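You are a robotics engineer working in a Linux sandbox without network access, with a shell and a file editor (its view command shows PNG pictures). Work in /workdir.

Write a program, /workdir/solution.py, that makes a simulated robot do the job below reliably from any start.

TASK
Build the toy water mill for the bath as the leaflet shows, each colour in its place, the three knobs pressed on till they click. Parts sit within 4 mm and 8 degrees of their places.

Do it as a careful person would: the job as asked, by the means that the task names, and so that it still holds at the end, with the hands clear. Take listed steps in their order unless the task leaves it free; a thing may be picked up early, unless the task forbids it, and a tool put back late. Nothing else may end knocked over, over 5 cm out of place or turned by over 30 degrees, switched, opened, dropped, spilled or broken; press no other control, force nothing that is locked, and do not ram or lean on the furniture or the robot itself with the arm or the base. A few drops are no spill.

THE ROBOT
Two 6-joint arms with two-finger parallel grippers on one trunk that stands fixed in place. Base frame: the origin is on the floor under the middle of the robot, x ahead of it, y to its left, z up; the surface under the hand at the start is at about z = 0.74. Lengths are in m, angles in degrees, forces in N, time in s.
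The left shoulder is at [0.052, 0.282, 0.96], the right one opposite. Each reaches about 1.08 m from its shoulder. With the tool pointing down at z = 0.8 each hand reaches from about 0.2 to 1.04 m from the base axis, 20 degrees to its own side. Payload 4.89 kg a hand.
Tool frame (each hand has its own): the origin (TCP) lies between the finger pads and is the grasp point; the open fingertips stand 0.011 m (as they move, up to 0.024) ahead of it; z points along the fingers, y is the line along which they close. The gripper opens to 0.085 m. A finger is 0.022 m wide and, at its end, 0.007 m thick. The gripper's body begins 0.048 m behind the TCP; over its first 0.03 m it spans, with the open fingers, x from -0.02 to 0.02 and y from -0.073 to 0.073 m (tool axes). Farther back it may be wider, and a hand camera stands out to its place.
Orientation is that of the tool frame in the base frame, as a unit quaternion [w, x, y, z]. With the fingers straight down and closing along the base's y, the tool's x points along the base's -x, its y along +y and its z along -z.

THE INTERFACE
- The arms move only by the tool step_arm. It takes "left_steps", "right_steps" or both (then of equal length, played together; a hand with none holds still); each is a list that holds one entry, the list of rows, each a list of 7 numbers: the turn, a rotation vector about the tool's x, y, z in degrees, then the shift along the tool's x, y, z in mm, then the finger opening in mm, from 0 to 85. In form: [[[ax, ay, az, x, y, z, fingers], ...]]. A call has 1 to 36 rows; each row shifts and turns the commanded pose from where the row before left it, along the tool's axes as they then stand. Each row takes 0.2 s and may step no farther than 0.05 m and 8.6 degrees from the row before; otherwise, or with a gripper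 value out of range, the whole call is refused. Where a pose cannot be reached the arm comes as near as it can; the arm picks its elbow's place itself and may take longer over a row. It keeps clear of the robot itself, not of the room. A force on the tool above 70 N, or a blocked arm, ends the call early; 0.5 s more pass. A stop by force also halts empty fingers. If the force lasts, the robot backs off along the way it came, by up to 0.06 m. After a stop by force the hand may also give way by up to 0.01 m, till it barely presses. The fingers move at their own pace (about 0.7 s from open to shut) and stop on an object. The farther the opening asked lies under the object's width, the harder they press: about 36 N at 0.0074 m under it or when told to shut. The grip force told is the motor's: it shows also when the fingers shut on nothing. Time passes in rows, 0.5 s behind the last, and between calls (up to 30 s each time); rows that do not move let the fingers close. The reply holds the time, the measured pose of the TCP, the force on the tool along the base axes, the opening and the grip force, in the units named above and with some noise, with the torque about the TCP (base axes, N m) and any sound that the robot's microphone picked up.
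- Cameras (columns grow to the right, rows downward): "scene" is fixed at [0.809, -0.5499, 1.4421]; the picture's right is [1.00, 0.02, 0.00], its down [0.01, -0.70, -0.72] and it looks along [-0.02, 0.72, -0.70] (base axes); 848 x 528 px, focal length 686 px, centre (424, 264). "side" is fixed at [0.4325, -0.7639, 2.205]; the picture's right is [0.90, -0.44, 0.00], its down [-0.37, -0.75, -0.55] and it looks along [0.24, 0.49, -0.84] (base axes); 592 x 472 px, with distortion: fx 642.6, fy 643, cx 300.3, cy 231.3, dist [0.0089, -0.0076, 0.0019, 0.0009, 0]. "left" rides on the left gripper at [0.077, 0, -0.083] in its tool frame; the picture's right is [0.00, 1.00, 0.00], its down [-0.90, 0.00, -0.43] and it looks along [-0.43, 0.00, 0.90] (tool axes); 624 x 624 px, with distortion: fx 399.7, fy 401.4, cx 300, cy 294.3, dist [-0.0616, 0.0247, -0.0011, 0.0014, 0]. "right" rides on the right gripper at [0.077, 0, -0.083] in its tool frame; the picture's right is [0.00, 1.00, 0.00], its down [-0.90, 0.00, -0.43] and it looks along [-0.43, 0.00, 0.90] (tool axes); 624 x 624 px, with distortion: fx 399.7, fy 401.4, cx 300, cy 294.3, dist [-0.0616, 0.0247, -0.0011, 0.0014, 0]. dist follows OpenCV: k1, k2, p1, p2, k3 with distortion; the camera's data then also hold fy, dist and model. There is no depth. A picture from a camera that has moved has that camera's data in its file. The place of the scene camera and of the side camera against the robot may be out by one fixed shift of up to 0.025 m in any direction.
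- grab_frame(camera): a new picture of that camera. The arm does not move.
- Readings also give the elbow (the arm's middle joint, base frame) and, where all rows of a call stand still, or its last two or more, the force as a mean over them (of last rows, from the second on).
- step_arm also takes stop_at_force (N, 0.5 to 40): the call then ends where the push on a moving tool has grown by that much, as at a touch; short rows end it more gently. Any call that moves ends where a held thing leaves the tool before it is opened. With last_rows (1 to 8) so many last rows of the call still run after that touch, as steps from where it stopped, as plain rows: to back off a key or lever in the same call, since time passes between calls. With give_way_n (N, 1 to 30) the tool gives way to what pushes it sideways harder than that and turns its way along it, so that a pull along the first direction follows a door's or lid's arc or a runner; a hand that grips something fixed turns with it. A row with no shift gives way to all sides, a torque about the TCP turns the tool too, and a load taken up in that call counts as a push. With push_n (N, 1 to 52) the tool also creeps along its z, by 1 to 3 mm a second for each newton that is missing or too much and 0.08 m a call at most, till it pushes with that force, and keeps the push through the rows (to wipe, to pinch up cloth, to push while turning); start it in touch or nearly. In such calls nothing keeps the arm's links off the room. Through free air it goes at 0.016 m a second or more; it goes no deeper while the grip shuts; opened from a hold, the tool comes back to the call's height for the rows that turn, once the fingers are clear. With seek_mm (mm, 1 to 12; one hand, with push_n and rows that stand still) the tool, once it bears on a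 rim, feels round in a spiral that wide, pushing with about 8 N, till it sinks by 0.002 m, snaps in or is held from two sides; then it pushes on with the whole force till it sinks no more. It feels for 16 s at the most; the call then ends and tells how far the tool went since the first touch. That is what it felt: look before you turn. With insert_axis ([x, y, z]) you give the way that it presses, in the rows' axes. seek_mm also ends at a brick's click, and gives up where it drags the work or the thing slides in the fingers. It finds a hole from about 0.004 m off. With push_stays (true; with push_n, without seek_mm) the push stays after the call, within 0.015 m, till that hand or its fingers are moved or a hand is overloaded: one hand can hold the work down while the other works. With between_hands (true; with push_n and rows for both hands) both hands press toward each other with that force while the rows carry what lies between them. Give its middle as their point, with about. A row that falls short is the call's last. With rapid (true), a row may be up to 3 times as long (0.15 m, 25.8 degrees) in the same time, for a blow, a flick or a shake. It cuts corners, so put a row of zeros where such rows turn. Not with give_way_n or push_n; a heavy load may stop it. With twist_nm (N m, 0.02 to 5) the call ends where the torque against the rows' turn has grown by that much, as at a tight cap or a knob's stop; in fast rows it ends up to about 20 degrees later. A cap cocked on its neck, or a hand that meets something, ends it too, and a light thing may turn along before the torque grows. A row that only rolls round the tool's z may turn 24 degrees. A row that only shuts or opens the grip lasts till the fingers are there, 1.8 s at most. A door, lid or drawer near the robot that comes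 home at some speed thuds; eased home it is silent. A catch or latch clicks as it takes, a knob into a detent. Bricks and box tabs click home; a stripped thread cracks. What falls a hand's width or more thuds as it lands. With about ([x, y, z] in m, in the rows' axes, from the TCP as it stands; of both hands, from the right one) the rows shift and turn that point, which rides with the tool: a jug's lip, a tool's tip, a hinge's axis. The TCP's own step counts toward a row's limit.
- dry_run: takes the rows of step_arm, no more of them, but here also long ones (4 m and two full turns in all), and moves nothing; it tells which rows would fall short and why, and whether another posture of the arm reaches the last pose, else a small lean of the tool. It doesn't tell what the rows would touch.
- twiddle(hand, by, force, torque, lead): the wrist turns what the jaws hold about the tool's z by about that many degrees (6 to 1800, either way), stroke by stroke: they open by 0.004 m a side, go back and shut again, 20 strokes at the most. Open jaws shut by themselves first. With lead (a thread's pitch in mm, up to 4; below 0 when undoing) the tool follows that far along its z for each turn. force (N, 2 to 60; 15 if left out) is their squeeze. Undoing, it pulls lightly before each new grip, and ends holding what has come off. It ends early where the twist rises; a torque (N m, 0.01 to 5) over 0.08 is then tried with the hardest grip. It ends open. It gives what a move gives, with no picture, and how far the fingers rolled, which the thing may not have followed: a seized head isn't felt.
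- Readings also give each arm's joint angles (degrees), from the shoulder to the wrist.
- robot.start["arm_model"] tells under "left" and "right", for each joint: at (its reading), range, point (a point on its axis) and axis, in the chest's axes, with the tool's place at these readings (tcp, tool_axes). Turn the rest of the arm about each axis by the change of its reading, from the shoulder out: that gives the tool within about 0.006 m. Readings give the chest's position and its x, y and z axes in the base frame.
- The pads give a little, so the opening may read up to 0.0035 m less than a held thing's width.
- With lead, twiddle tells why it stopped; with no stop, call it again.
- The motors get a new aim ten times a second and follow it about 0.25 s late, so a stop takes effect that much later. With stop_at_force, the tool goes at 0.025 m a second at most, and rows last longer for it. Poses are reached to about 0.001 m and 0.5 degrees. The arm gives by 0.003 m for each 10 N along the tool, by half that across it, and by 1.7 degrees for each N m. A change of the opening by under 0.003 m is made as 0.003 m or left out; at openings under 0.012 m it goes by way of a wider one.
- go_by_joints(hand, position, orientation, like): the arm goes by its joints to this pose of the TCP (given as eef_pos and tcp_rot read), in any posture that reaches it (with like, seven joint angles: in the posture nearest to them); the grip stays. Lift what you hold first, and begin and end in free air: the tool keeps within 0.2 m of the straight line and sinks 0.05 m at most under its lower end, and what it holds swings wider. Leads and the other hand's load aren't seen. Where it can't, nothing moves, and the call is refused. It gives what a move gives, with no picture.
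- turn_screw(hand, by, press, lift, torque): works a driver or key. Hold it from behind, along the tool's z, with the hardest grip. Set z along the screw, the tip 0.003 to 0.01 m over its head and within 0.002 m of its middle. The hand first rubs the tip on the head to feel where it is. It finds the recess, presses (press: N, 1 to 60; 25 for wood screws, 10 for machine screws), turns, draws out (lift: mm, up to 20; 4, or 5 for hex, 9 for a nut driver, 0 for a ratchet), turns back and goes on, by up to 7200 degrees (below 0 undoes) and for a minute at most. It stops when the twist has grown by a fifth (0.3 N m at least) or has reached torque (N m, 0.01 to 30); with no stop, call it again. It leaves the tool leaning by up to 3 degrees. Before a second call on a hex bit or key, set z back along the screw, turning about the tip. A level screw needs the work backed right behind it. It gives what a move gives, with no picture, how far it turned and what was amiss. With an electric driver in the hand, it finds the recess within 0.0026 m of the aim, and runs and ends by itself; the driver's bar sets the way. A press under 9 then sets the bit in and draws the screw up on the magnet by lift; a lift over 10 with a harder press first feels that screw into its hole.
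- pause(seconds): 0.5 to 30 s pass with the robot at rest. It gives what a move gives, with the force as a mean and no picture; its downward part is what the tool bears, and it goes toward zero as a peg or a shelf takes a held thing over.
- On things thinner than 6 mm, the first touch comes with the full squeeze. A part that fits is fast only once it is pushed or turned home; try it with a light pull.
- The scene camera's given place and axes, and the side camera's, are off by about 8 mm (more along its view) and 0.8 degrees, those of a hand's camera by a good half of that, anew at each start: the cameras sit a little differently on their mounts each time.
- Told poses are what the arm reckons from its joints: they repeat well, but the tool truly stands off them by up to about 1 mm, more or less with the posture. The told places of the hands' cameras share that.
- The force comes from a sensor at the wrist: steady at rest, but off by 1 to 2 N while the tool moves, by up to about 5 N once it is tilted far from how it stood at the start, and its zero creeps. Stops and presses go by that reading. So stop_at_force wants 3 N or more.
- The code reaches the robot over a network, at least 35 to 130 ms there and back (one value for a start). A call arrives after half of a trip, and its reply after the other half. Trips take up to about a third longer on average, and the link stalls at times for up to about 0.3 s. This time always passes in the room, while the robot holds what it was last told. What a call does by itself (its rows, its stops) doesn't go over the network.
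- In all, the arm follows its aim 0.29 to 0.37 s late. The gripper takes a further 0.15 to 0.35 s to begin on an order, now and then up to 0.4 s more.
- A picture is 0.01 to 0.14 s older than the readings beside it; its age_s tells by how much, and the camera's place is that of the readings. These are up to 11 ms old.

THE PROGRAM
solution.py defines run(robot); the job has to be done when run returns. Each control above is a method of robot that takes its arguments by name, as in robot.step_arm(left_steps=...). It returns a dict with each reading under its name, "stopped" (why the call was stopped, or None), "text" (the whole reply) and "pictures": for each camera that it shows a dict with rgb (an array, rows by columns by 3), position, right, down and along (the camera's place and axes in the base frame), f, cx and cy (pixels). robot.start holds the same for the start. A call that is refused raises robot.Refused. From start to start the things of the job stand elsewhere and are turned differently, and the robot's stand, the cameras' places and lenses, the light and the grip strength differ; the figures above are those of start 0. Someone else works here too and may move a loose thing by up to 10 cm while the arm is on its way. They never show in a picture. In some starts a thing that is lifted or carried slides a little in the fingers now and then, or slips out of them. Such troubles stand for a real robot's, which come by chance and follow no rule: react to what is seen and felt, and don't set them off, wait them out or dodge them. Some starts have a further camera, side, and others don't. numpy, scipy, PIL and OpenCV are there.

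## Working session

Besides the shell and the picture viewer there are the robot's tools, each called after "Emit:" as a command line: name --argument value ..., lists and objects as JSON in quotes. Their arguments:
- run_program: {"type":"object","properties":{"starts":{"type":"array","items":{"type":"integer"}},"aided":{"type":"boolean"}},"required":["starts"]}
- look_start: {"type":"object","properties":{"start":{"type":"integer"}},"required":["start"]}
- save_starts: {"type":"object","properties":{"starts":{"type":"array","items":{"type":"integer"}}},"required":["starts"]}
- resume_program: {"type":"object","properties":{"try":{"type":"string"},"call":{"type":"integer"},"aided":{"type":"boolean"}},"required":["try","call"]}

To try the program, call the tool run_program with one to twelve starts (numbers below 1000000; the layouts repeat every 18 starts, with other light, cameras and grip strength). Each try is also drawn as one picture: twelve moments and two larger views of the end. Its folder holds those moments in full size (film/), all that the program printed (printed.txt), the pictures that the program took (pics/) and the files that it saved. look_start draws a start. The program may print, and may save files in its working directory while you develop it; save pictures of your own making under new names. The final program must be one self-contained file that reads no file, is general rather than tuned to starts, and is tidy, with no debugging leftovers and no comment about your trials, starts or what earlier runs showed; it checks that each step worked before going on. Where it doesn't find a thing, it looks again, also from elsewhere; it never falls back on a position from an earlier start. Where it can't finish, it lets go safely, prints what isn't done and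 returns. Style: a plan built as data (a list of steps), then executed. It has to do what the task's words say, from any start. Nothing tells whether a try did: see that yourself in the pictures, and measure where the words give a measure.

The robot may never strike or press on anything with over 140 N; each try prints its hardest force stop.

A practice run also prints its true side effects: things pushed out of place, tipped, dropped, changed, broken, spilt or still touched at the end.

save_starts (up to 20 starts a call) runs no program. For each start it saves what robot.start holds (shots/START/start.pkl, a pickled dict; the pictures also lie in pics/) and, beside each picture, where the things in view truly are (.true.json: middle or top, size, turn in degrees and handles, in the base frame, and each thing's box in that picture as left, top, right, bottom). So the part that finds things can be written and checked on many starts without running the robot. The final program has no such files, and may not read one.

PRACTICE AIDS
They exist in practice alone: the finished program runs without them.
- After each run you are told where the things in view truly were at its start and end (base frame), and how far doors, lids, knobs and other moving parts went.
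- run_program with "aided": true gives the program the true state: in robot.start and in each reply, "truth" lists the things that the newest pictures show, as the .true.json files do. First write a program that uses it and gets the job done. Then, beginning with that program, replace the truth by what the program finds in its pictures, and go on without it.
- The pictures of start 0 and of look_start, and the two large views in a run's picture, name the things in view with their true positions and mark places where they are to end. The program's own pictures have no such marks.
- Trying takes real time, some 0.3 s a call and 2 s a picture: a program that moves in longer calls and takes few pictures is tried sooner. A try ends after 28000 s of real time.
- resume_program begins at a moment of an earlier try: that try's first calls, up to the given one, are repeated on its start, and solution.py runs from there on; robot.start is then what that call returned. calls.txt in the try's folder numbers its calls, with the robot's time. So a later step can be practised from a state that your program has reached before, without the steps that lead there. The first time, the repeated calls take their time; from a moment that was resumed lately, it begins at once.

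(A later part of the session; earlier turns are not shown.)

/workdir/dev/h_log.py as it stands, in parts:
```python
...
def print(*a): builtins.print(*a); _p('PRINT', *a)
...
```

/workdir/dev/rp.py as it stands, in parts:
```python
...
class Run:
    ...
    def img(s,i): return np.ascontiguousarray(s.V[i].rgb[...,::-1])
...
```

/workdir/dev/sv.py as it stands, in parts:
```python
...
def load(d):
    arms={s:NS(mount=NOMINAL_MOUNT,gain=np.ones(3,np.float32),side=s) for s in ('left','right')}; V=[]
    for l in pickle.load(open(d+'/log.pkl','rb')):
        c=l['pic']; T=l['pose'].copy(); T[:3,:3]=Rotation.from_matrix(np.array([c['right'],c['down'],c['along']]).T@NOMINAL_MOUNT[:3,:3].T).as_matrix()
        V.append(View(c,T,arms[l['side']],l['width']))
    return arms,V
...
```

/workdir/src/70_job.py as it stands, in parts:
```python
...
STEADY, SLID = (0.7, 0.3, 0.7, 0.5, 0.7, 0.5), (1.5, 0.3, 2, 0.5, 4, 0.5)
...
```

```bash
cd /workdir; n=$(grep -n "PERFORM short bridge" runs/011_start10/out.txt | head -1 | cut -d: -f1); sed -n "$n,+32p" runs/011_start10/out.txt | cut -c1-230; grep "OFF\|find" runs/011_start10/out.txt | tail -12 | cut -c1-200
```

```text
PERFORM short bridge call 252 real 587
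TAKE short bridge left cost 3.0 w 50 bite 2.5 0/-89>-0/-92 real 587
  #253 t589 l n17  [689.4 -86.5 876.7] F [0.26, 0.13, 0.51] w 62.5  g-p [ 0.2  0.  -0.1]
  #254 LOOK left pic 85
    fit short bridge v1 216/233 cov 0.96 at [689.5 -86.3 743.9] d [-0.1   0.15 -0.13  0.02 -0.    0.22] true-est [-0.46  0.34  0.13] tilt 0 yaw -89.0
  #255 t595 l n7 6 [689.4 -85.9 763.1] F [0.39, -0.2, 0.87] w 62.5  g-p [ 0.1 -0.4 -0.4]
  #256 LOOK left pic 86
    fit short bridge v1 238/279 cov 0.95 at [689.5 -87.2 743.3] d [ 0.05 -0.89 -0.73  0.07  0.    0.03] true-est [-0.52  1.23  0.73] tilt 0 yaw -89.0
  #257 t597 l n1  [689.3 -86.  763.2] F [0.31, 0.05, 1.95] w 50.0 
INSERT  real 594
  #258 t599 l n9  [689.1 -86.  819.5] F [0.18, 0.3, -0.16] w 50.0  g-p [ 0.4 -0.3  0.4]
  #259 t604 l n22  [864.5 207.7 972.2] F [-0.1, 0.5, 0.5] w 42.0 heard: thud stopped in row 21 (left hand): the held thing left the tool; the commanded pose is now the measured one g-p [ 0.1 -0.3  0.4]
PRINT short bridge: the short bridge slipped out of the fingers
SURVEY  real 601
  #260 t608 l n18  [710.4 170.  989.2] F [0.17, 0.35, 0.28] w 85.3 heard: thud, thud, thud, thud g-p [-0.4  0.   0.8]
  #261 LOOK left pic 87
    OFF small funnel 127 [0.948, 0.129, 0.757] 76 155.0
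  #262 t611 l n8  [ 809.8  190.4 1019.1] F [-0.53, 0.62, 0.56] w 45.2  g-p [ 0.2 -0.4  0.9]
  #263 LOOK left pic 88
  #264 t614 l n11  [ 810.2  389.8 1020.3] F [0.36, -0.42, 0.07] w 85.3  g-p [-0.2  0.2 -0.3]
  #265 LOOK left pic 89
  #266 t617 l n8  [699.8 429.6 990.3] F [0.42, 0.17, 0.26] w 45.2  g-p [ 0.2  0.4 -0.3]
  #267 LOOK left pic 90
  #268 t620 l n11  [ 519.3  499.2 1039.7] F [0.12, 0.25, 0.45] w 45.2  g-p [0.7 0.8 0.3]
  #269 t624 r n20  [ 699.6 -129.8  990.1] F [-1.55, -0.42, -0.16] w 85.3  g-p [ 0.4 -0.2 -0.1]
  #270 LOOK right pic 91
  #271 t627 r n8  [ 810.1 -150.3 1020. ] F [-1.36, 1.18, -1.2] w 45.2  g-p [-0.1  0.3  0. ]
  #272 LOOK right pic 92
  #273 t630 r n10  [ 799.5  -29.7 1019.6] F [-1.93, 0.8, -0.81] w 85.3  g-p [ 0.5 -0.3  0.4]
  #274 LOOK right pic 93
    fit base v7 482/735 cov 0.82 at [863.4 156.4 767.9] d [ 0.3   0.2  -0.14  0.02  0.    0.2 ] true-est [ 0.59 -0.43  0.14] tilt 0 yaw -92.0
    fit base v7 443/723 cov 0.89 at [866.6 156.1 767.8] d [ 3.5  -0.17 -0.17  0.01 -0.01 -2.01] true-est [-2.61 -0.06  0.17] tilt 0 yaw -92.0
    fit base v7 440/732 cov 0.83 at [866.7 156.1 767.8] d [ 0.05 -0.   -0.16  0.01 -0.01 -0.04] true-est [-2.66 -0.05  0.16] tilt 0 yaw -92.0
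    find purple pillar ('286/289', array([915.5, 169.1, 807.3]), array([ 0., -0.,  1.]), 'true-est [ 0.48 -0.11  0.71] tilt 0 yaw -86.0') 2.8s
    OFF small funnel 127 [0.948, 0.129, 0.757] 76 155.0
    find short bridge ('422/468', array([778.2, 198.1, 750.5]), array([-0.  ,  0.31,  0.95]), 'true-est [-0.16 -1.07  0.51] tilt 162 yaw -92.0') 4.9s
    OFF orange pillar 7 [0.866, 0.256, 0.803] 0 -137.0
    OFF green pillar 7 [0.866, 0.256, 0.882] 0 -76.0
    find short bridge ('551/681', array([778.3, 197.4, 750.8]), array([-0.  , -0.3 , -0.95]), 'true-est [-0.27 -0.43  0.17] tilt 162 yaw -92.0') 4.2s
    find white knob None 4.8s
    find white knob ('39/94', array([1123.2,  239.4,  748.1]), array([-0.81,  0.2 , -0.54]), '') 9.2s
    find white knob ('24/31', array([884.8, 198.7, 904.6]), array([0.81, 0.56, 0.19]), '') 5.0s
    find white knob None 3.1s
    find white knob None 9.2s
    find white knob ('27/66', array([1124.5,  239. ,  745.9]), array([ 0.12, -0.26, -0.96]), '') 4.5s
```

```bash
cd /workdir/dev; cat > m1.py <<'E'
from rp import *
R=Run('011_start10')
ims=[cv2.resize(R.img(i),(416,416),interpolation=cv2.INTER_AREA) for i in (86,87,88,93,94,95)]
cv2.imwrite('../view/a.png',np.vstack([np.hstack(ims[:3]),np.hstack(ims[3:])]))
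for k,a,r in R.log[257:260]:
    if k=='step': print(len(a.get('left_steps',[[]])[0]), r['text'][-420:])
print(np.array(R.log[258][1]['left_steps'][0]).round(1))
E
python3 m1.py
```

```text
9 _wrist_force: [-1.2, 0.3, -0.5]
right_mean force: [-1.4, 0.25, -0.59]
right_torque: [-0.03, -0.14, 0.02]
right_grip_width: 0.0853
right_gripper_force: 0.1
right_joint angles: [-24.4, -4.5, 0.0, 109.6, 105.0, 89.8, -24.6]
right_elbow: [0.0331, -0.4002, 1.384]
left joints allow a turn about the tool's z of: [110.0, -230.0]
chest position: [-0.0, 0.0, 0.96]
chest axes: [[1.0, 0.0, 0.0], [0.0, 1.0, 0.0], [0.0, 0.0, 1.0]]
22 _width: 0.0853
right_gripper_force: 0.1
right_joint angles: [-24.4, -4.5, 0.0, 109.6, 105.0, 89.8, -24.6]
right_elbow: [0.0331, -0.4002, 1.384]
left joints allow a turn about the tool's z of: [80.0, -260.0]
chest position: [-0.0, 0.0, 0.96]
chest axes: [[1.0, 0.0, 0.0], [0.0, 1.0, 0.0], [0.0, 0.0, 1.0]]
heard: thud
stopped in row 21 (left hand): the held thing left the tool; the commanded pose is now the measured one
18 
right_mean force: [-0.62, -0.18, -0.62]
right_torque: [0.01, -0.11, 0.02]
right_grip_width: 0.0853
right_gripper_force: 0.1
right_joint angles: [-24.4, -4.5, 0.0, 109.6, 105.0, 89.8, -24.6]
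right_elbow: [0.0331, -0.4002, 1.384]
left joints allow a turn about the tool's z of: [180.0, -160.0]
chest position: [-0.0, 0.0, 0.96]
chest axes: [[1.0, 0.0, 0.0], [0.0, 1.0, 0.0], [0.0, 0.0, 1.0]]
heard: thud, thud, thud, thud
[[  0.   -0.    0.3  22.9  14.6  -0.   43.5]
 [  0.   -0.    0.2  18.4  11.6  -0.   43.5]
 [  0.   -0.    0.2  18.4  11.5  -0.   43.5]
 [  0.   -0.    0.2  18.5  11.4  -0.   43.5]
 [  0.   -0.    0.2  18.5  11.3  -0.   43.5]
 [  0.   -0.    0.2  13.9   8.5 -17.1  43.5]
 [  0.   -0.    0.1   9.3   5.6 -13.   43.5]
 [  0.   -0.    0.2  14.    8.4 -10.2  43.5]
 [  0.   -0.    0.1   9.3   5.6 -21.7  43.5]
 [  0.   -0.    0.2  14.    8.3  -8.   43.5]
 [  0.   -0.    0.2  14.    8.3 -15.6  43.5]
 [  0.   -0.    0.1   9.4   5.5 -12.   43.5]
 [  0.   -0.    0.1   9.4   5.5 -21.7  43.5]
 [  0.   -0.    0.1   9.4   5.5 -21.7  43.5]
 [  0.   -0.    0.1   9.4   5.4 -11.8  43.5]
 [  0.   -0.    0.2  18.8  10.8  -0.   43.5]
 [  0.   -0.    0.3  23.6  13.5  -0.   43.5]
 [  0.   -0.    0.2  18.9  10.7  -0.   43.5]
 [  0.   -0.    0.2  19.   10.6  -0.   43.5]
 [  0.   -0.    0.1   4.7   2.6  -0.   43.5]
 [  0.    0.    0.    0.    0.    0.   43.5]
 [  0.    0.    0.    0.    0.    0.   43.5]]
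```

View /workdir/view/a.png

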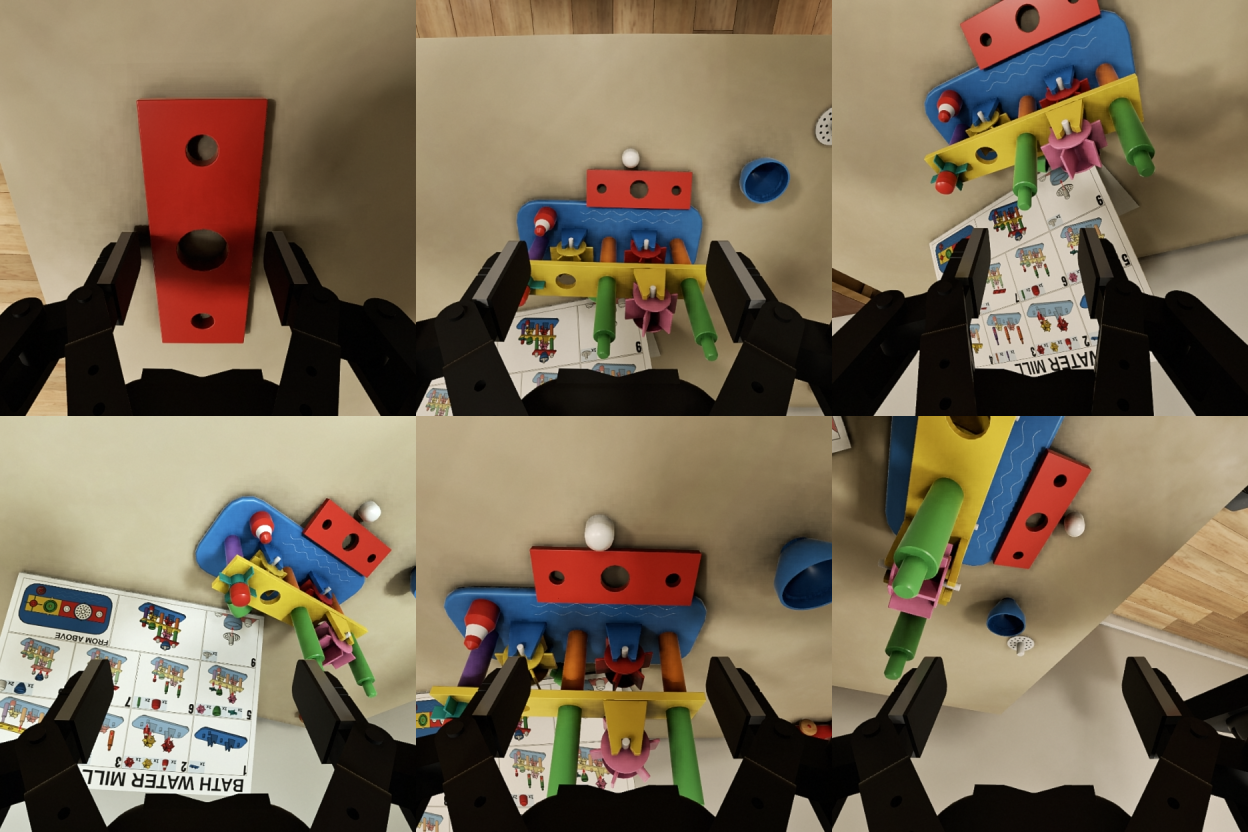

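```bash
cd /workdir; for r in 010_start1 011_start12; do n=$(grep -n "PERFORM short bridge" runs/$r/out.txt | head -1 | cut -d: -f1); sed -n "$((n+1)),+14p" runs/$r/out.txt | grep -v "LOOK\|    fit" | cut -c1-170; grep "find short" runs/$r/out.txt | tail -1 | cut -c1-170; done; grep -h "TAKE short\|held short" runs/01[01]*/out.txt | cut -c1-130; python3 - <<'E'
import pickle,glob
for d in sorted(glob.glob('/workdir/runs/01[01]*')):
    s,log=pickle.load(open(d+'/log.pkl','rb'))
    f=[(r['left_gripper_force']) for k,a,r in log if k=='step' and 49<r['left_grip_width']*1000<51 and r['left_gripper_force']>5]
    print(d[-11:],f[:2],f[-3:])
E
```

```text
TAKE short bridge left cost 3.2 w 50 bite 2.5 -0/-105>-0/-89 real 460
  #236 t555 l n17  [680.5 -71.  875.6] F [-0.38, 0.52, -0.22] w 62.4  g-p [-0.1 -0.9  1. ]
  #238 t560 l n7 6 [680.6 -71.4 762.4] F [-0.37, 0.43, -0.39] w 62.4  g-p [ 0.2 -0.2  0.3]
  #240 t563 l n1  [680.6 -71.4 762.6] F [-0.45, 0.47, -0.21] w 50.1 
INSERT  real 467
  #241 t565 l n9  [680.7 -71.7 818.2] F [-0.53, 0.97, -0.57] w 43.1 stopped in row 9 (left hand): the held thing left the tool; the commanded pose is now the measured one
PRINT short bridge: the short bridge slipped out of the fingers
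SURVEY  real 469
  #242 t568 l n9  [680.9 -71.8 880.2] F [-0.71, 0.5, -0.55] w 43.1  g-p [-0.1  0.2  0.1]
  #243 t573 l n20  [712.  170.  990.2] F [-0.12, 0.67, -0.12] w 84.8  g-p [-2.   0.  -0.2]
    find short bridge ('632/717', array([689.8, -73.5, 744. ]), array([-0.,  0.,  1.]), 'true-est [ 0.19  0.51 -0.02] tilt 0 yaw -109.0') 3.4s
TAKE short bridge left cost 4.5 w 50 bite 1 7/-91>8/-87 real 582
  #264 t600 l n18  [ 755.1 -152.8  877.1] F [0.38, 0.69, 1.19] w 62.4  g-p [ 1.5 -0.3  0.8]
  #266 t606 l n7 6 [ 758.  -153.4  763.4] F [0.05, 0.4, 1.75] w 62.4  g-p [-0.5 -0.5  0.6]
  #268 t608 l n1  [ 758.  -153.4  763.5] F [-0.02, 0.47, 2.02] w 50.0 
INSERT  real 589
  #269 t610 l n9  [ 758.3 -153.5  820.5] F [0.35, 0.73, 0.99] w 43.2 stopped in row 9 (left hand): the held thing left the tool; the commanded pose is now the measured on
PRINT short bridge: the short bridge slipped out of the fingers
SURVEY  real 591
  #270 t612 l n9  [ 757.9 -153.4  881.9] F [0.04, 0.84, 1.08] w 43.2  g-p [-0.4 -0.5 -0.4]
  #271 t617 l n18  [709.4 169.7 990.7] F [0.33, -0.47, 0.42] w 84.8  g-p [ 0.6  0.3 -0.7]
    find short bridge ('576/721', array([ 756.4, -156. ,  743.9]), array([0., 0., 1.]), 'true-est [1.63 0.99 0.12] tilt 0 yaw -89.0') 1.6s
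TAKE short bridge left cost 3.2 w 50 bite 2.5 -0/-105>-0/-89 real 460
TAKE short bridge left cost 3.3 w 50 bite 2.5 0/-109>0/-89 real 508
    held short bridge 186/200 d [-0.01  0.04 -0.07  0.19 -0.22  0.  ] true-est [-0.52  0.02  0.38] tilt 0 yaw -89.0
    held short bridge 185/202 d [ 0.    0.02  0.08  0.   -0.11  0.01] true-est [-0.28  0.3  -0.4 ] tilt 0 yaw -89.0
TAKE short bridge left cost 5.4 w 50 bite 1 8/-90>8/-86 real 480
    held short bridge 224/235 d [-0.    0.34  0.29  0.08 -0.2   0.14] true-est [-0.18  0.15 -0.8 ] tilt 0 yaw -87.0
    held short bridge 209/234 d [-0.01  0.01  0.02  0.   -0.07 -0.  ] true-est [-0.7  -0.47 -0.42] tilt 0 yaw -86.0
TAKE short bridge left cost 4.1 w 50 bite 1 7/-98>7/-82 real 422
    held short bridge 192/215 d [-0.   -0.18 -0.24 -0.01 -0.1  -0.05] true-est [ 0.31 -1.04 -0.12] tilt 0 yaw -82.0
    held short bridge 190/214 d [-0.   -0.   -0.03 -0.01 -0.03  0.  ] true-est [ 0.49 -0.75 -0.09] tilt 0 yaw -81.0
TAKE short bridge left cost 3.0 w 50 bite 2.5 0/-89>-0/-92 real 587
TAKE short bridge left cost 3.5 w 50 bite 2.5 -0/-98>-0/84 real 533
    held short bridge 182/184 d [ 0.05  0.1  -0.19 -0.06  0.08 -0.1 ] true-est [ 0.13 -0.58  0.88] tilt 0 yaw 84.0
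    held short bridge 176/184 d [-0.01 -0.19  0.1   0.02 -0.05 -0.01] true-est [ 0.21 -0.49  0.67] tilt 0 yaw 84.0
TAKE short bridge left cost 4.5 w 50 bite 1 7/-91>8/-87 real 582
TAKE short bridge left cost 4.5 w 50 bite 1 7/-89>7/-88 real 628
    held short bridge 228/240 d [-0.01  0.95  0.29 -0.23 -0.15  0.08] true-est [0.11 0.85 0.2 ] tilt 0 yaw -88.0
    held short bridge 227/240 d [-0.01  0.04  0.09  0.01 -0.08  0.  ] true-est [-0.08  0.66  0.52] tilt 0 yaw -88.0
TAKE short bridge left cost 3.0 w 50 bite 2.5 -0/-97>-0/-90 real 639
    held short bridge 184/188 d [-0.02 -0.02 -0.16 -0.04  0.17 -0.11] true-est [0.23 0.96 0.63] tilt 0 yaw -90.0
    held short bridge 175/184 d [ 0.02  0.22  0.2   0.03  0.07 -0.02] true-est [ 0.51  0.44 -0.07] tilt 0 yaw -89.0
TAKE short bridge left cost 4.0 w 50 bite 1 8/-102>8/-80 real 579
    held short bridge 243/243 d [-0.    0.08 -0.16 -0.05 -0.18  0.05] true-est [-0.35  0.19  0.45] tilt 0 yaw -80.0
    held short bridge 243/243 d [-0.01 -0.01 -0.04  0.01 -0.12  0.  ] true-est [-0.54  0.21  0.69] tilt 0 yaw -80.0
TAKE short bridge left cost 3.1 w 50 bite 2.5 -0/-101>-0/-89 real 561
    held short bridge 183/189 d [ 0.    0.68  0.15 -0.1  -0.06  0.14] true-est [-0.09 -0.44 -0.79] tilt 0 yaw -89.0
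    held short bridge 175/193 d [-0.    0.13  0.34  0.06 -0.02  0.01] true-est [-0.8  -0.61 -0.73] tilt 0 yaw -88.0
TAKE short bridge left cost 3.7 w 50 bite 2.5 0/-74>-0/-89 real 502
    held short bridge 217/231 d [-0.06  0.09 -0.15 -0.04 -0.1  -0.09] true-est [-0.38 -0.2  -0.4 ] tilt 0 yaw -89.0
    held short bridge 210/224 d [-0.   -0.   -0.01  0.01 -0.05  0.02] true-est [ 0.22  0.31 -0.39] tilt 0 yaw -89.0
/010_start1 [26.9, 27.5] [23.3, 23.6, 23.3]
/010_start2 [] []
/010_start7 [25.7, 26.3] [23.1, 22.5, 22.5]
/010_start8 [29.5, 29.3] [22.8, 22.9, 23.0]
011_start10 [27.6, 27.6] [27.5, 23.9, 23.7]
011_start11 [36.1, 36.1] [35.8, 36.0, 36.4]
011_start12 [30.3, 31.3] [23.0, 23.2, 23.0]
/011_start2 [27.2, 26.5] [26.5, 26.6, 26.7]
/011_start4 [29.6, 29.7] [22.5, 22.2, 22.6]
/011_start5 [20.8, 21.4] [19.0, 19.1, 18.8]
/011_start6 [31.4, 31.3] [24.5, 25.2, 24.7]
/011_start9 [33.1, 33.8] [32.8, 32.5, 32.7]
```

```bash
cd /workdir; r=011_start4; n=$(grep -n "PERFORM long bridge" runs/$r/out.txt | head -1 | cut -d: -f1); sed -n "$((n+1)),+37p" runs/$r/out.txt | grep -v "LOOK" | cut -c1-175; echo; n=$(grep -n "PERFORM short bridge" runs/$r/out.txt | head -1 | cut -d: -f1); sed -n "$((n+10)),+24p" runs/$r/out.txt | grep -v "LOOK" | cut -c1-110
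```

```text
TAKE long bridge left cost 3.3 w 50 bite 2.5 0/-96>-0/-89 real 267
  #110 t270 l n13  [669.1 169.7 877.3] F [-0.47, -0.03, 0.29] w 62.3  g-p [-0.   0.1 -0.7]
    fit long bridge v1 317/366 cov 0.96 at [664.7 129.7 764.8] d [-0.33 -0.26 -0.2   0.03  0.01 -0.1 ] true-est [0.31 0.3  0.2 ] tilt 0 yaw -96.0
  #112 t276 l n7 6 [668.7 168.8 762.7] F [-0.27, -0.43, 0.31] w 62.3  g-p [ 0.1  0.7 -0. ]
    OFF long bridge 86 [0.668, 0.216, 0.765] 0 -96.0
    fit long bridge v1 27/323 cov 0.54 at [661.7 133.5 764.5] d [-2.96  3.76 -0.46  0.02  0.01 -3.66] true-est [ 6.27 82.54  0.46] tilt 0 yaw -96.0
  #114 t277 l n1  [668.7 168.9 763. ] F [-0.48, -0.35, 0.56] w 50.0 
INSERT  real 274
  #115 t280 l n9  [669.  169.5 868.5] F [-0.73, -0.2, -0.35] w 50.0  g-p [-0.2 -0.  -0.3]
  #116 t283 l n12  [872.6 181.2 905. ] F [-0.21, -0.32, -0.73] w 50.0  g-p [-0.3  0.2 -0.3]
    held long bridge 82/278 d [0. 0. 0. 0. 0. 0.] true-est [-0.97 86.11 -0.01] tilt 0 yaw -89.0
    fit base v1 80/135 cov 0.75 at [873. 142. 768.] d [-0.02  0.48  0.    0.    0.   -0.  ] true-est [ 0.05 -0.   -0.  ] tilt 0 yaw -90.0
    fit base v1 80/135 cov 0.75 at [873.  142.2 768. ] d [-0.02  0.65  0.    0.   -0.    0.  ] true-est [ 0.04 -0.17 -0.  ] tilt 0 yaw -90.0
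    fit base v1 4/123 cov 0.15 at [1018.8  164.6  768. ] d [-6.25 -1.38 -0.01 -0.    0.    7.87] true-est [-145.75  -22.62    0.01] tilt 0 yaw -90.0
    fit base v1 2/111 cov 0.19 at [1019.7  162.8  768. ] d [ 0.95 -1.8   0.   -0.   -0.    1.25] true-est [-146.7   -20.82   -0.  ] tilt 0 yaw -90.0
    fit base v1 2/111 cov 0.11 at [1014.   160.9  768. ] d [-5.71 -1.88 -0.01 -0.    0.    2.23] true-est [-141.    -18.94    0.01] tilt 0 yaw -90.0
    fit base v1 0/120 cov 0.25 at [1030.3  172.6  768. ] d [-0.72  0.64 -0.    0.    0.    0.04] true-est [-157.28  -30.64    0.  ] tilt 0 yaw -90.0
    fit base v1 0/121 cov 0.24 at [1015.5  157.2  768. ] d [-0.47 -2.79 -0.   -0.   -0.    1.9 ] true-est [-142.53  -15.21    0.  ] tilt 0 yaw -90.0
    fit base v1 0/124 cov 0.26 at [1015.5  157.2  768. ] d [ 0.  0.  0.  0. -0. -0.] true-est [-142.53  -15.21   -0.  ] tilt 0 yaw -90.0
    fit base v1 0/108 cov 0.20 at [1021.9  136.   768. ] d [-0.06  2.96  0.    0.    0.   -1.34] true-est [-148.94    6.04   -0.  ] tilt 0 yaw -90.0
    fit base v1 1/110 cov 0.20 at [1022.   137.8  768. ] d [ 0.02  1.82  0.    0.    0.   -0.55] true-est [-148.96    4.22   -0.  ] tilt 0 yaw -90.0
    fit base v1 1/109 cov 0.20 at [1022.   139.1  768. ] d [ 0.    1.37  0.    0.    0.   -0.6 ] true-est [-148.96    2.85   -0.  ] tilt 0 yaw -90.0
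    fit orange pillar v1 0/13 cov 0.00 at [872.  242.  803.6] d [0. 0. 0. 0. 0. 0.] true-est [ 0.04  0.03 -0.63] tilt 0 yaw -121.0
    fit orange pillar v1 0/6 cov 0.00 at [872.7 143.  803.3] d [0. 0. 0. 0. 0. 0.] true-est [ 0.32 -1.04 -0.31] tilt 0 yaw -108.0
    fit purple pillar v1 7/9 cov 0.67 at [873.6  43.  807.8] d [-0.05  0.04  0.   -0.   -0.01 -0.  ] true-est [ 0.43 -1.03  0.17] tilt 0 yaw -165.0
  #118 t285 l n4 6 [872.1 181.8 895.1] F [-0.2, -0.5, -0.57] w 50.0  g-p [ 0.2  0.2 -0.4]
    held long bridge 80/278 d [0. 0. 0. 0. 0. 0.] true-est [-0.47 85.51 -0.11] tilt 0 yaw -89.0
    fit base v1 79/133 cov 0.78 at [873.1 142.2 768. ] d [ 0.18  0.02  0.01 -0.   -0.    0.06] true-est [-0.14 -0.18 -0.01] tilt 0 yaw -90.0
    fit base v1 81/135 cov 0.78 at [873.2 142.2 768. ] d [ 0.23  0.04  0.   -0.   -0.    0.09] true-est [-0.19 -0.21 -0.  ] tilt 0 yaw -90.0
    fit base v1 3/102 cov 0.23 at [1027.   175.1  768. ] d [-4.03  3.07 -0.    0.    0.    1.49] true-est [-153.97  -33.07    0.  ] tilt 0 yaw -90.0
    fit base v1 3/100 cov 0.19 at [1027.   175.2  768. ] d [0.04 0.17 0.   0.   0.   1.61] true-est [-154.02  -33.25   -0.  ] tilt 0 yaw -90.0
    fit base v1 3/96 cov 0.19 at [1024.7  176.1  768. ] d [-2.33  0.82 -0.   -0.    0.    4.67] true-est [-151.69  -34.06    0.  ] tilt 0 yaw -90.0
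    fit base v1 1/124 cov 0.15 at [1025.2  143.1  768. ] d [ 0.16 -1.89 -0.   -0.   -0.    0.67] true-est [-152.16   -1.11    0.  ] tilt 0 yaw -90.0
    fit base v1 1/124 cov 0.16 at [1025.2  143.   768. ] d [ 0.01 -0.08 -0.   -0.   -0.    0.03] true-est [-152.17   -1.03    0.  ] tilt 0 yaw -90.0

  #302 t704 l n1  [ 671.5 -125.6  762.2] F [-1.07, -0.36, 0.5] w 50.0 
INSERT  real 651
  #303 t707 l n9  [ 671.1 -125.6  818.7] F [-0.68, -0.48, -0.34] w 50.0  g-p [ 0.2 -0.1 -0.1]
  #304 t712 l n23  [871.8 192.2 971.9] F [-0.54, -0.31, 0.13] w 50.0  g-p [ 0.8 -0.3 -0.3]
    held short bridge 184/188 d [-0.02 -0.02 -0.16 -0.04  0.17 -0.11] true-est [0.23 0.96 0.63] tilt 0 yaw -90
    fit base v1 72/98 cov 0.83 at [873.1 141.8 768. ] d [-0.35 -0.39  0.05  0.01  0.   -0.13] true-est [-0.07 
    fit green pillar v1 9/10 cov 0.35 at [872.  240.9 882.6] d [-0.   -0.08 -0.    0.    0.    0.  ] true-est 
    fit green pillar v1 15/15 cov 0.94 at [873.1 140.9 882.7] d [ 0.81  0.15 -0.   -0.   -0.02  0.  ] true-est
  #306 t714 l n4 6 [872.5 191.5 962.4] F [-0.66, -0.33, -0.32] w 50.0  g-p [ 0.3  0.  -0.6]
    held short bridge 175/184 d [ 0.02  0.22  0.2   0.03  0.07 -0.02] true-est [ 0.51  0.44 -0.07] tilt 0 yaw 
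    fit base v1 73/146 cov 0.62 at [873.1 141.8 768. ] d [0.03 0.07 0.04 0.01 0.   0.2 ] true-est [-0.1   0.16
    fit base v1 74/148 cov 0.63 at [873.2 141.9 768.1] d [0.16 0.12 0.06 0.01 0.   0.29] true-est [-0.22  0.12
    fit base v1 27/101 cov 0.07 at [1004.   162.8  768. ] d [-8.99  5.75 -0.    0.    0.    0.52] true-est [-1
    fit base v1 18/79 cov 0.02 at [1004.4  162.4  768. ] d [ 0.37 -0.38 -0.   -0.   -0.    0.78] true-est [-13
    fit base v1 1/77 cov 0.05 at [1003.9  161.1  768. ] d [-0.53 -1.29 -0.   -0.    0.   -0.7 ] true-est [-130
    fit base v1 0/75 cov 0.00 at [1055.  160.  768.] d [0. 0. 0. 0. 0. 0.] true-est [-182.  -18.    0.] tilt 0
    fit base v1 1/108 cov 0.17 at [1034.1  156.7  768. ] d [-2.88 -0.26  0.    0.    0.    4.64] true-est [-16
    fit base v1 0/75 cov 0.18 at [1034.1  156.7  768. ] d [0. 0. 0. 0. 0. 0.] true-est [-161.12  -14.74    0. 
    fit base v1 2/65 cov 0.25 at [1036.6  157.1  768. ] d [-0.44  0.15 -0.   -0.    0.    0.7 ] true-est [-163
    fit base v1 1/54 cov 0.20 at [1033.6  158.7  768. ] d [-2.93  1.6  -0.    0.   -0.   -5.12] true-est [-160
    fit base v1 3/43 cov 0.22 at [1031.5  160.4  768. ] d [-2.18  1.68 -0.    0.   -0.   -8.01] true-est [-158
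PRINT short bridge: the base isn't seen
PUT_DOWN  real 661
```

```bash
cd /workdir; r=011_start12; n=$(grep -n "^PRESS" runs/$r/out.txt | head -1 | cut -d: -f1); sed -n "$((n-1)),+16p" runs/$r/out.txt | grep -v "LOOK" | cut -c1-135;  n=$(grep -n "^PRESS" runs/$r/out.txt | sed -n 2p | cut -d: -f1); sed -n "$((n+3)),+10p" runs/$r/out.txt | grep -v "LOOK" | cut -c1-135
```

```text
    check red knob True v1 50/59 cov 0.79 off [ 0.47 -0.47  1.29] 
PRESS  real 444
  #197 t465 l n7  [905.5  48.  916.6] F [1.14, -0.68, 0.82] w 0.0  g-p [-0.2 -0.2 -0.3]
    fit base v1 71/71 cov 0.95 at [905.9 144.9 768. ] d [-0.05  0.38 -0.03  0.01 -0.   -0.06] true-est [-0.89  0.07  0.03] tilt 0 yaw -
  #199 t466 l n4 6 [905.5  47.8 901.2] F [0.61, -0.76, 0.61] w 0.0  g-p [-0.4  0.4  0.2]
  #200 t468 l n8 5 [905.9  48.  897.7] F [0.7, -0.6, 1.4] w 0.0 stopped in row 6 (left hand): TOUCH g-p [-0.8  0.2 -5.3]
  #201 t470 l n4  [906.   47.9 897.3] F [0.14, -0.44, 8.31] w 0.0  g-p [-0.9  0.3 -4.6]
  #202 t471 l n4  [905.3  48.3 895.9] F [-0.38, -0.16, 15.1] w 0.0  g-p [-0.2 -0.1 -8.2]
  #203 t473 l n4  [905.4  48.2 895.8] F [-0.94, 0.1, 22.11] w 0.0  g-p [ -0.3  -0.  -13.1]
  #204 t474 l n4  [906.   48.  895.7] F [-1.6, 0.32, 29.46] w 0.0  g-p [ -0.9   0.2 -18. ]
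  #205 t476 l n4  [906.   47.7 895.7] F [-2.24, 0.78, 36.35] w 0.0  g-p [ -0.9   0.5 -23. ]
  #206 t478 l n4  [905.7  48.  895.5] F [-2.97, 0.56, 44.16] w 0.0  g-p [ -0.6   0.2 -27.8]
  #207 t479 l n4  [905.9  47.8 895.5] F [-4.17, 1.18, 52.0] w 0.0  g-p [ -0.8   0.4 -32.8]
  #208 t481 l n4  [906.5  48.  895.5] F [-5.23, 1.01, 58.45] w 0.0  g-p [ -1.4   0.2 -37.8]
  #209 t484 l n12  [905.2  48.3 906.1] F [0.59, -0.85, 0.06] w 0.0  g-p [-0.1 -0.1 -0.4]
PRINT red knob: the red knob didn't click
    fit base v1 80/80 cov 0.95 at [906.3 144.7 768. ] d [ 0.53  0.06  0.01 -0.   -0.    0.84] true-est [-0.28  0.27 -0.01] tilt 0 yaw -
  #229 t526 l n4 6 [906.9  47.6 902. ] F [0.5, -0.64, 1.22] w 0.0  g-p [ 0.  -0.4 -0.2]
  #230 t528 l n8 5 [906.6  47.7 895.9] F [0.49, -0.42, 5.8] w 0.0  g-p [ 0.3 -0.5 -3.1]
  #231 t530 l n4  [907.   47.4 895.9] F [-0.47, -0.12, 13.03] w 0.0 heard: snap g-p [-0.1 -0.2 -8.1]
  #232 t532 l n5  [907.2  47.3 901. ] F [0.62, -0.74, 0.82] w 0.0  g-p [-0.3 -0.1 -0.2]
PERFORM left green pillar call 232 real 521
TAKE green pillar left cost 3.0 w 22 bite 5.5 23/-13>23/2 real 522
  #233 t535 l n9  [906.9  47.2 915.8] F [0.25, -0.41, -0.04] w 0.0  g-p [0.  0.  0.5]
  #234 t538 l n7  [898.8 -44.9 883.8] F [0.56, -1.54, 0.78] w 34.0  g-p [0.5 0.2 0. ]
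```

```bash
cd /workdir; python3 - <<'E'
import glob,re,collections
last=collections.defaultdict(list); held=collections.defaultdict(list); sup=collections.defaultdict(list)
for d in sorted(glob.glob('runs/01[01]*')):
    k=0; take=False
    for l in open(d+'/out.txt'):
        if l.startswith('TAKE'): take=True;k=0
        elif re.match('[A-Z]',l): take=False
        m=re.match(r'    fit (.*) v\d+ (\d+)/(\d+) cov (\S+)',l)
        if m and take:
            k+=1
            if k==2: last[m[1]].append((round(int(m[2])/max(1,int(m[3])),2),int(m[3]),float(m[4])))
        m=re.match(r'    (?:held|SLID) (.*?) (\d+)/(\d+)',l)
        if m: held[m[1]].append((round(int(m[2])/max(1,int(m[3])),2),int(m[3])))
for n in last: print(n,sorted(last[n])[:3],'| held',[h for h in sorted(held[n]) if h[0]>0.31][:2],min(h[1] for h in held[n]), sum(h[0]<=0.31 for h in held[n]))
E
```

```text
red wheel [(0.92, 133, 0.86), (0.95, 58, 0.94), (0.98, 134, 0.96)] | held [(0.95, 111), (0.96, 99)] 57 0
yellow wheel [(0.88, 139, 0.93), (0.9, 133, 0.97), (0.92, 142, 0.95)] | held [(0.88, 112), (0.91, 114)] 109 0
buoy [(0.0, 92, 0.0), (0.65, 94, 0.75), (0.76, 88, 0.7)] | held [(0.71, 68), (0.77, 65)] 56 0
orange pillar [(0.8, 134, 0.82), (0.81, 134, 0.8), (0.81, 134, 0.8)] | held [(0.43, 98), (0.44, 91)] 86 0
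purple pillar [(0.75, 134, 0.65), (0.83, 133, 0.68), (0.87, 133, 0.67)] | held [(0.84, 94), (0.88, 89)] 87 0
long bridge [(0.08, 323, 0.54), (0.64, 326, 0.92), (0.66, 324, 0.85)] | held [(0.34, 274), (0.75, 222)] 207 7
pink wheel [(0.04, 114, 0.25), (0.12, 118, 0.13), (0.6, 121, 0.34)] | held [(0.7, 115), (0.77, 116)] 90 0
spinner [(0.67, 93, 0.64), (0.75, 104, 0.63), (0.75, 110, 0.63)] | held [(0.86, 79), (0.89, 79)] 79 0
small funnel [(0.73, 101, 0.77), (0.82, 100, 0.82), (0.85, 100, 0.67)] | held [(0.76, 76), (0.83, 84)] 66 0
red knob [(0.67, 60, 0.71), (0.8, 60, 0.7), (0.8, 60, 0.84)] | held [(0.8, 35), (0.81, 36)] 34 0
green pillar [(0.84, 131, 0.82), (0.86, 131, 0.86), (0.87, 83, 0.68)] | held [(0.74, 76), (0.79, 82)] 32 0
short bridge [(0.75, 264, 0.94), (0.76, 264, 0.95), (0.78, 276, 0.88)] | held [(0.89, 214), (0.89, 215)] 184 0
white knob [(0.53, 60, 0.82), (0.55, 60, 0.73), (0.67, 60, 0.62)] | held [(0.69, 16), (0.73, 22)] 9 0
large funnel [(0.0, 129, 0.0), (0.71, 127, 0.84), (0.76, 126, 0.84)] | held [(0.59, 102), (0.61, 98)] 98 0
sieve [(0.69, 65, 0.85), (0.8, 61, 0.8), (0.81, 67, 0.88)] | held [(0.9, 42), (0.93, 43)] 31 0
```

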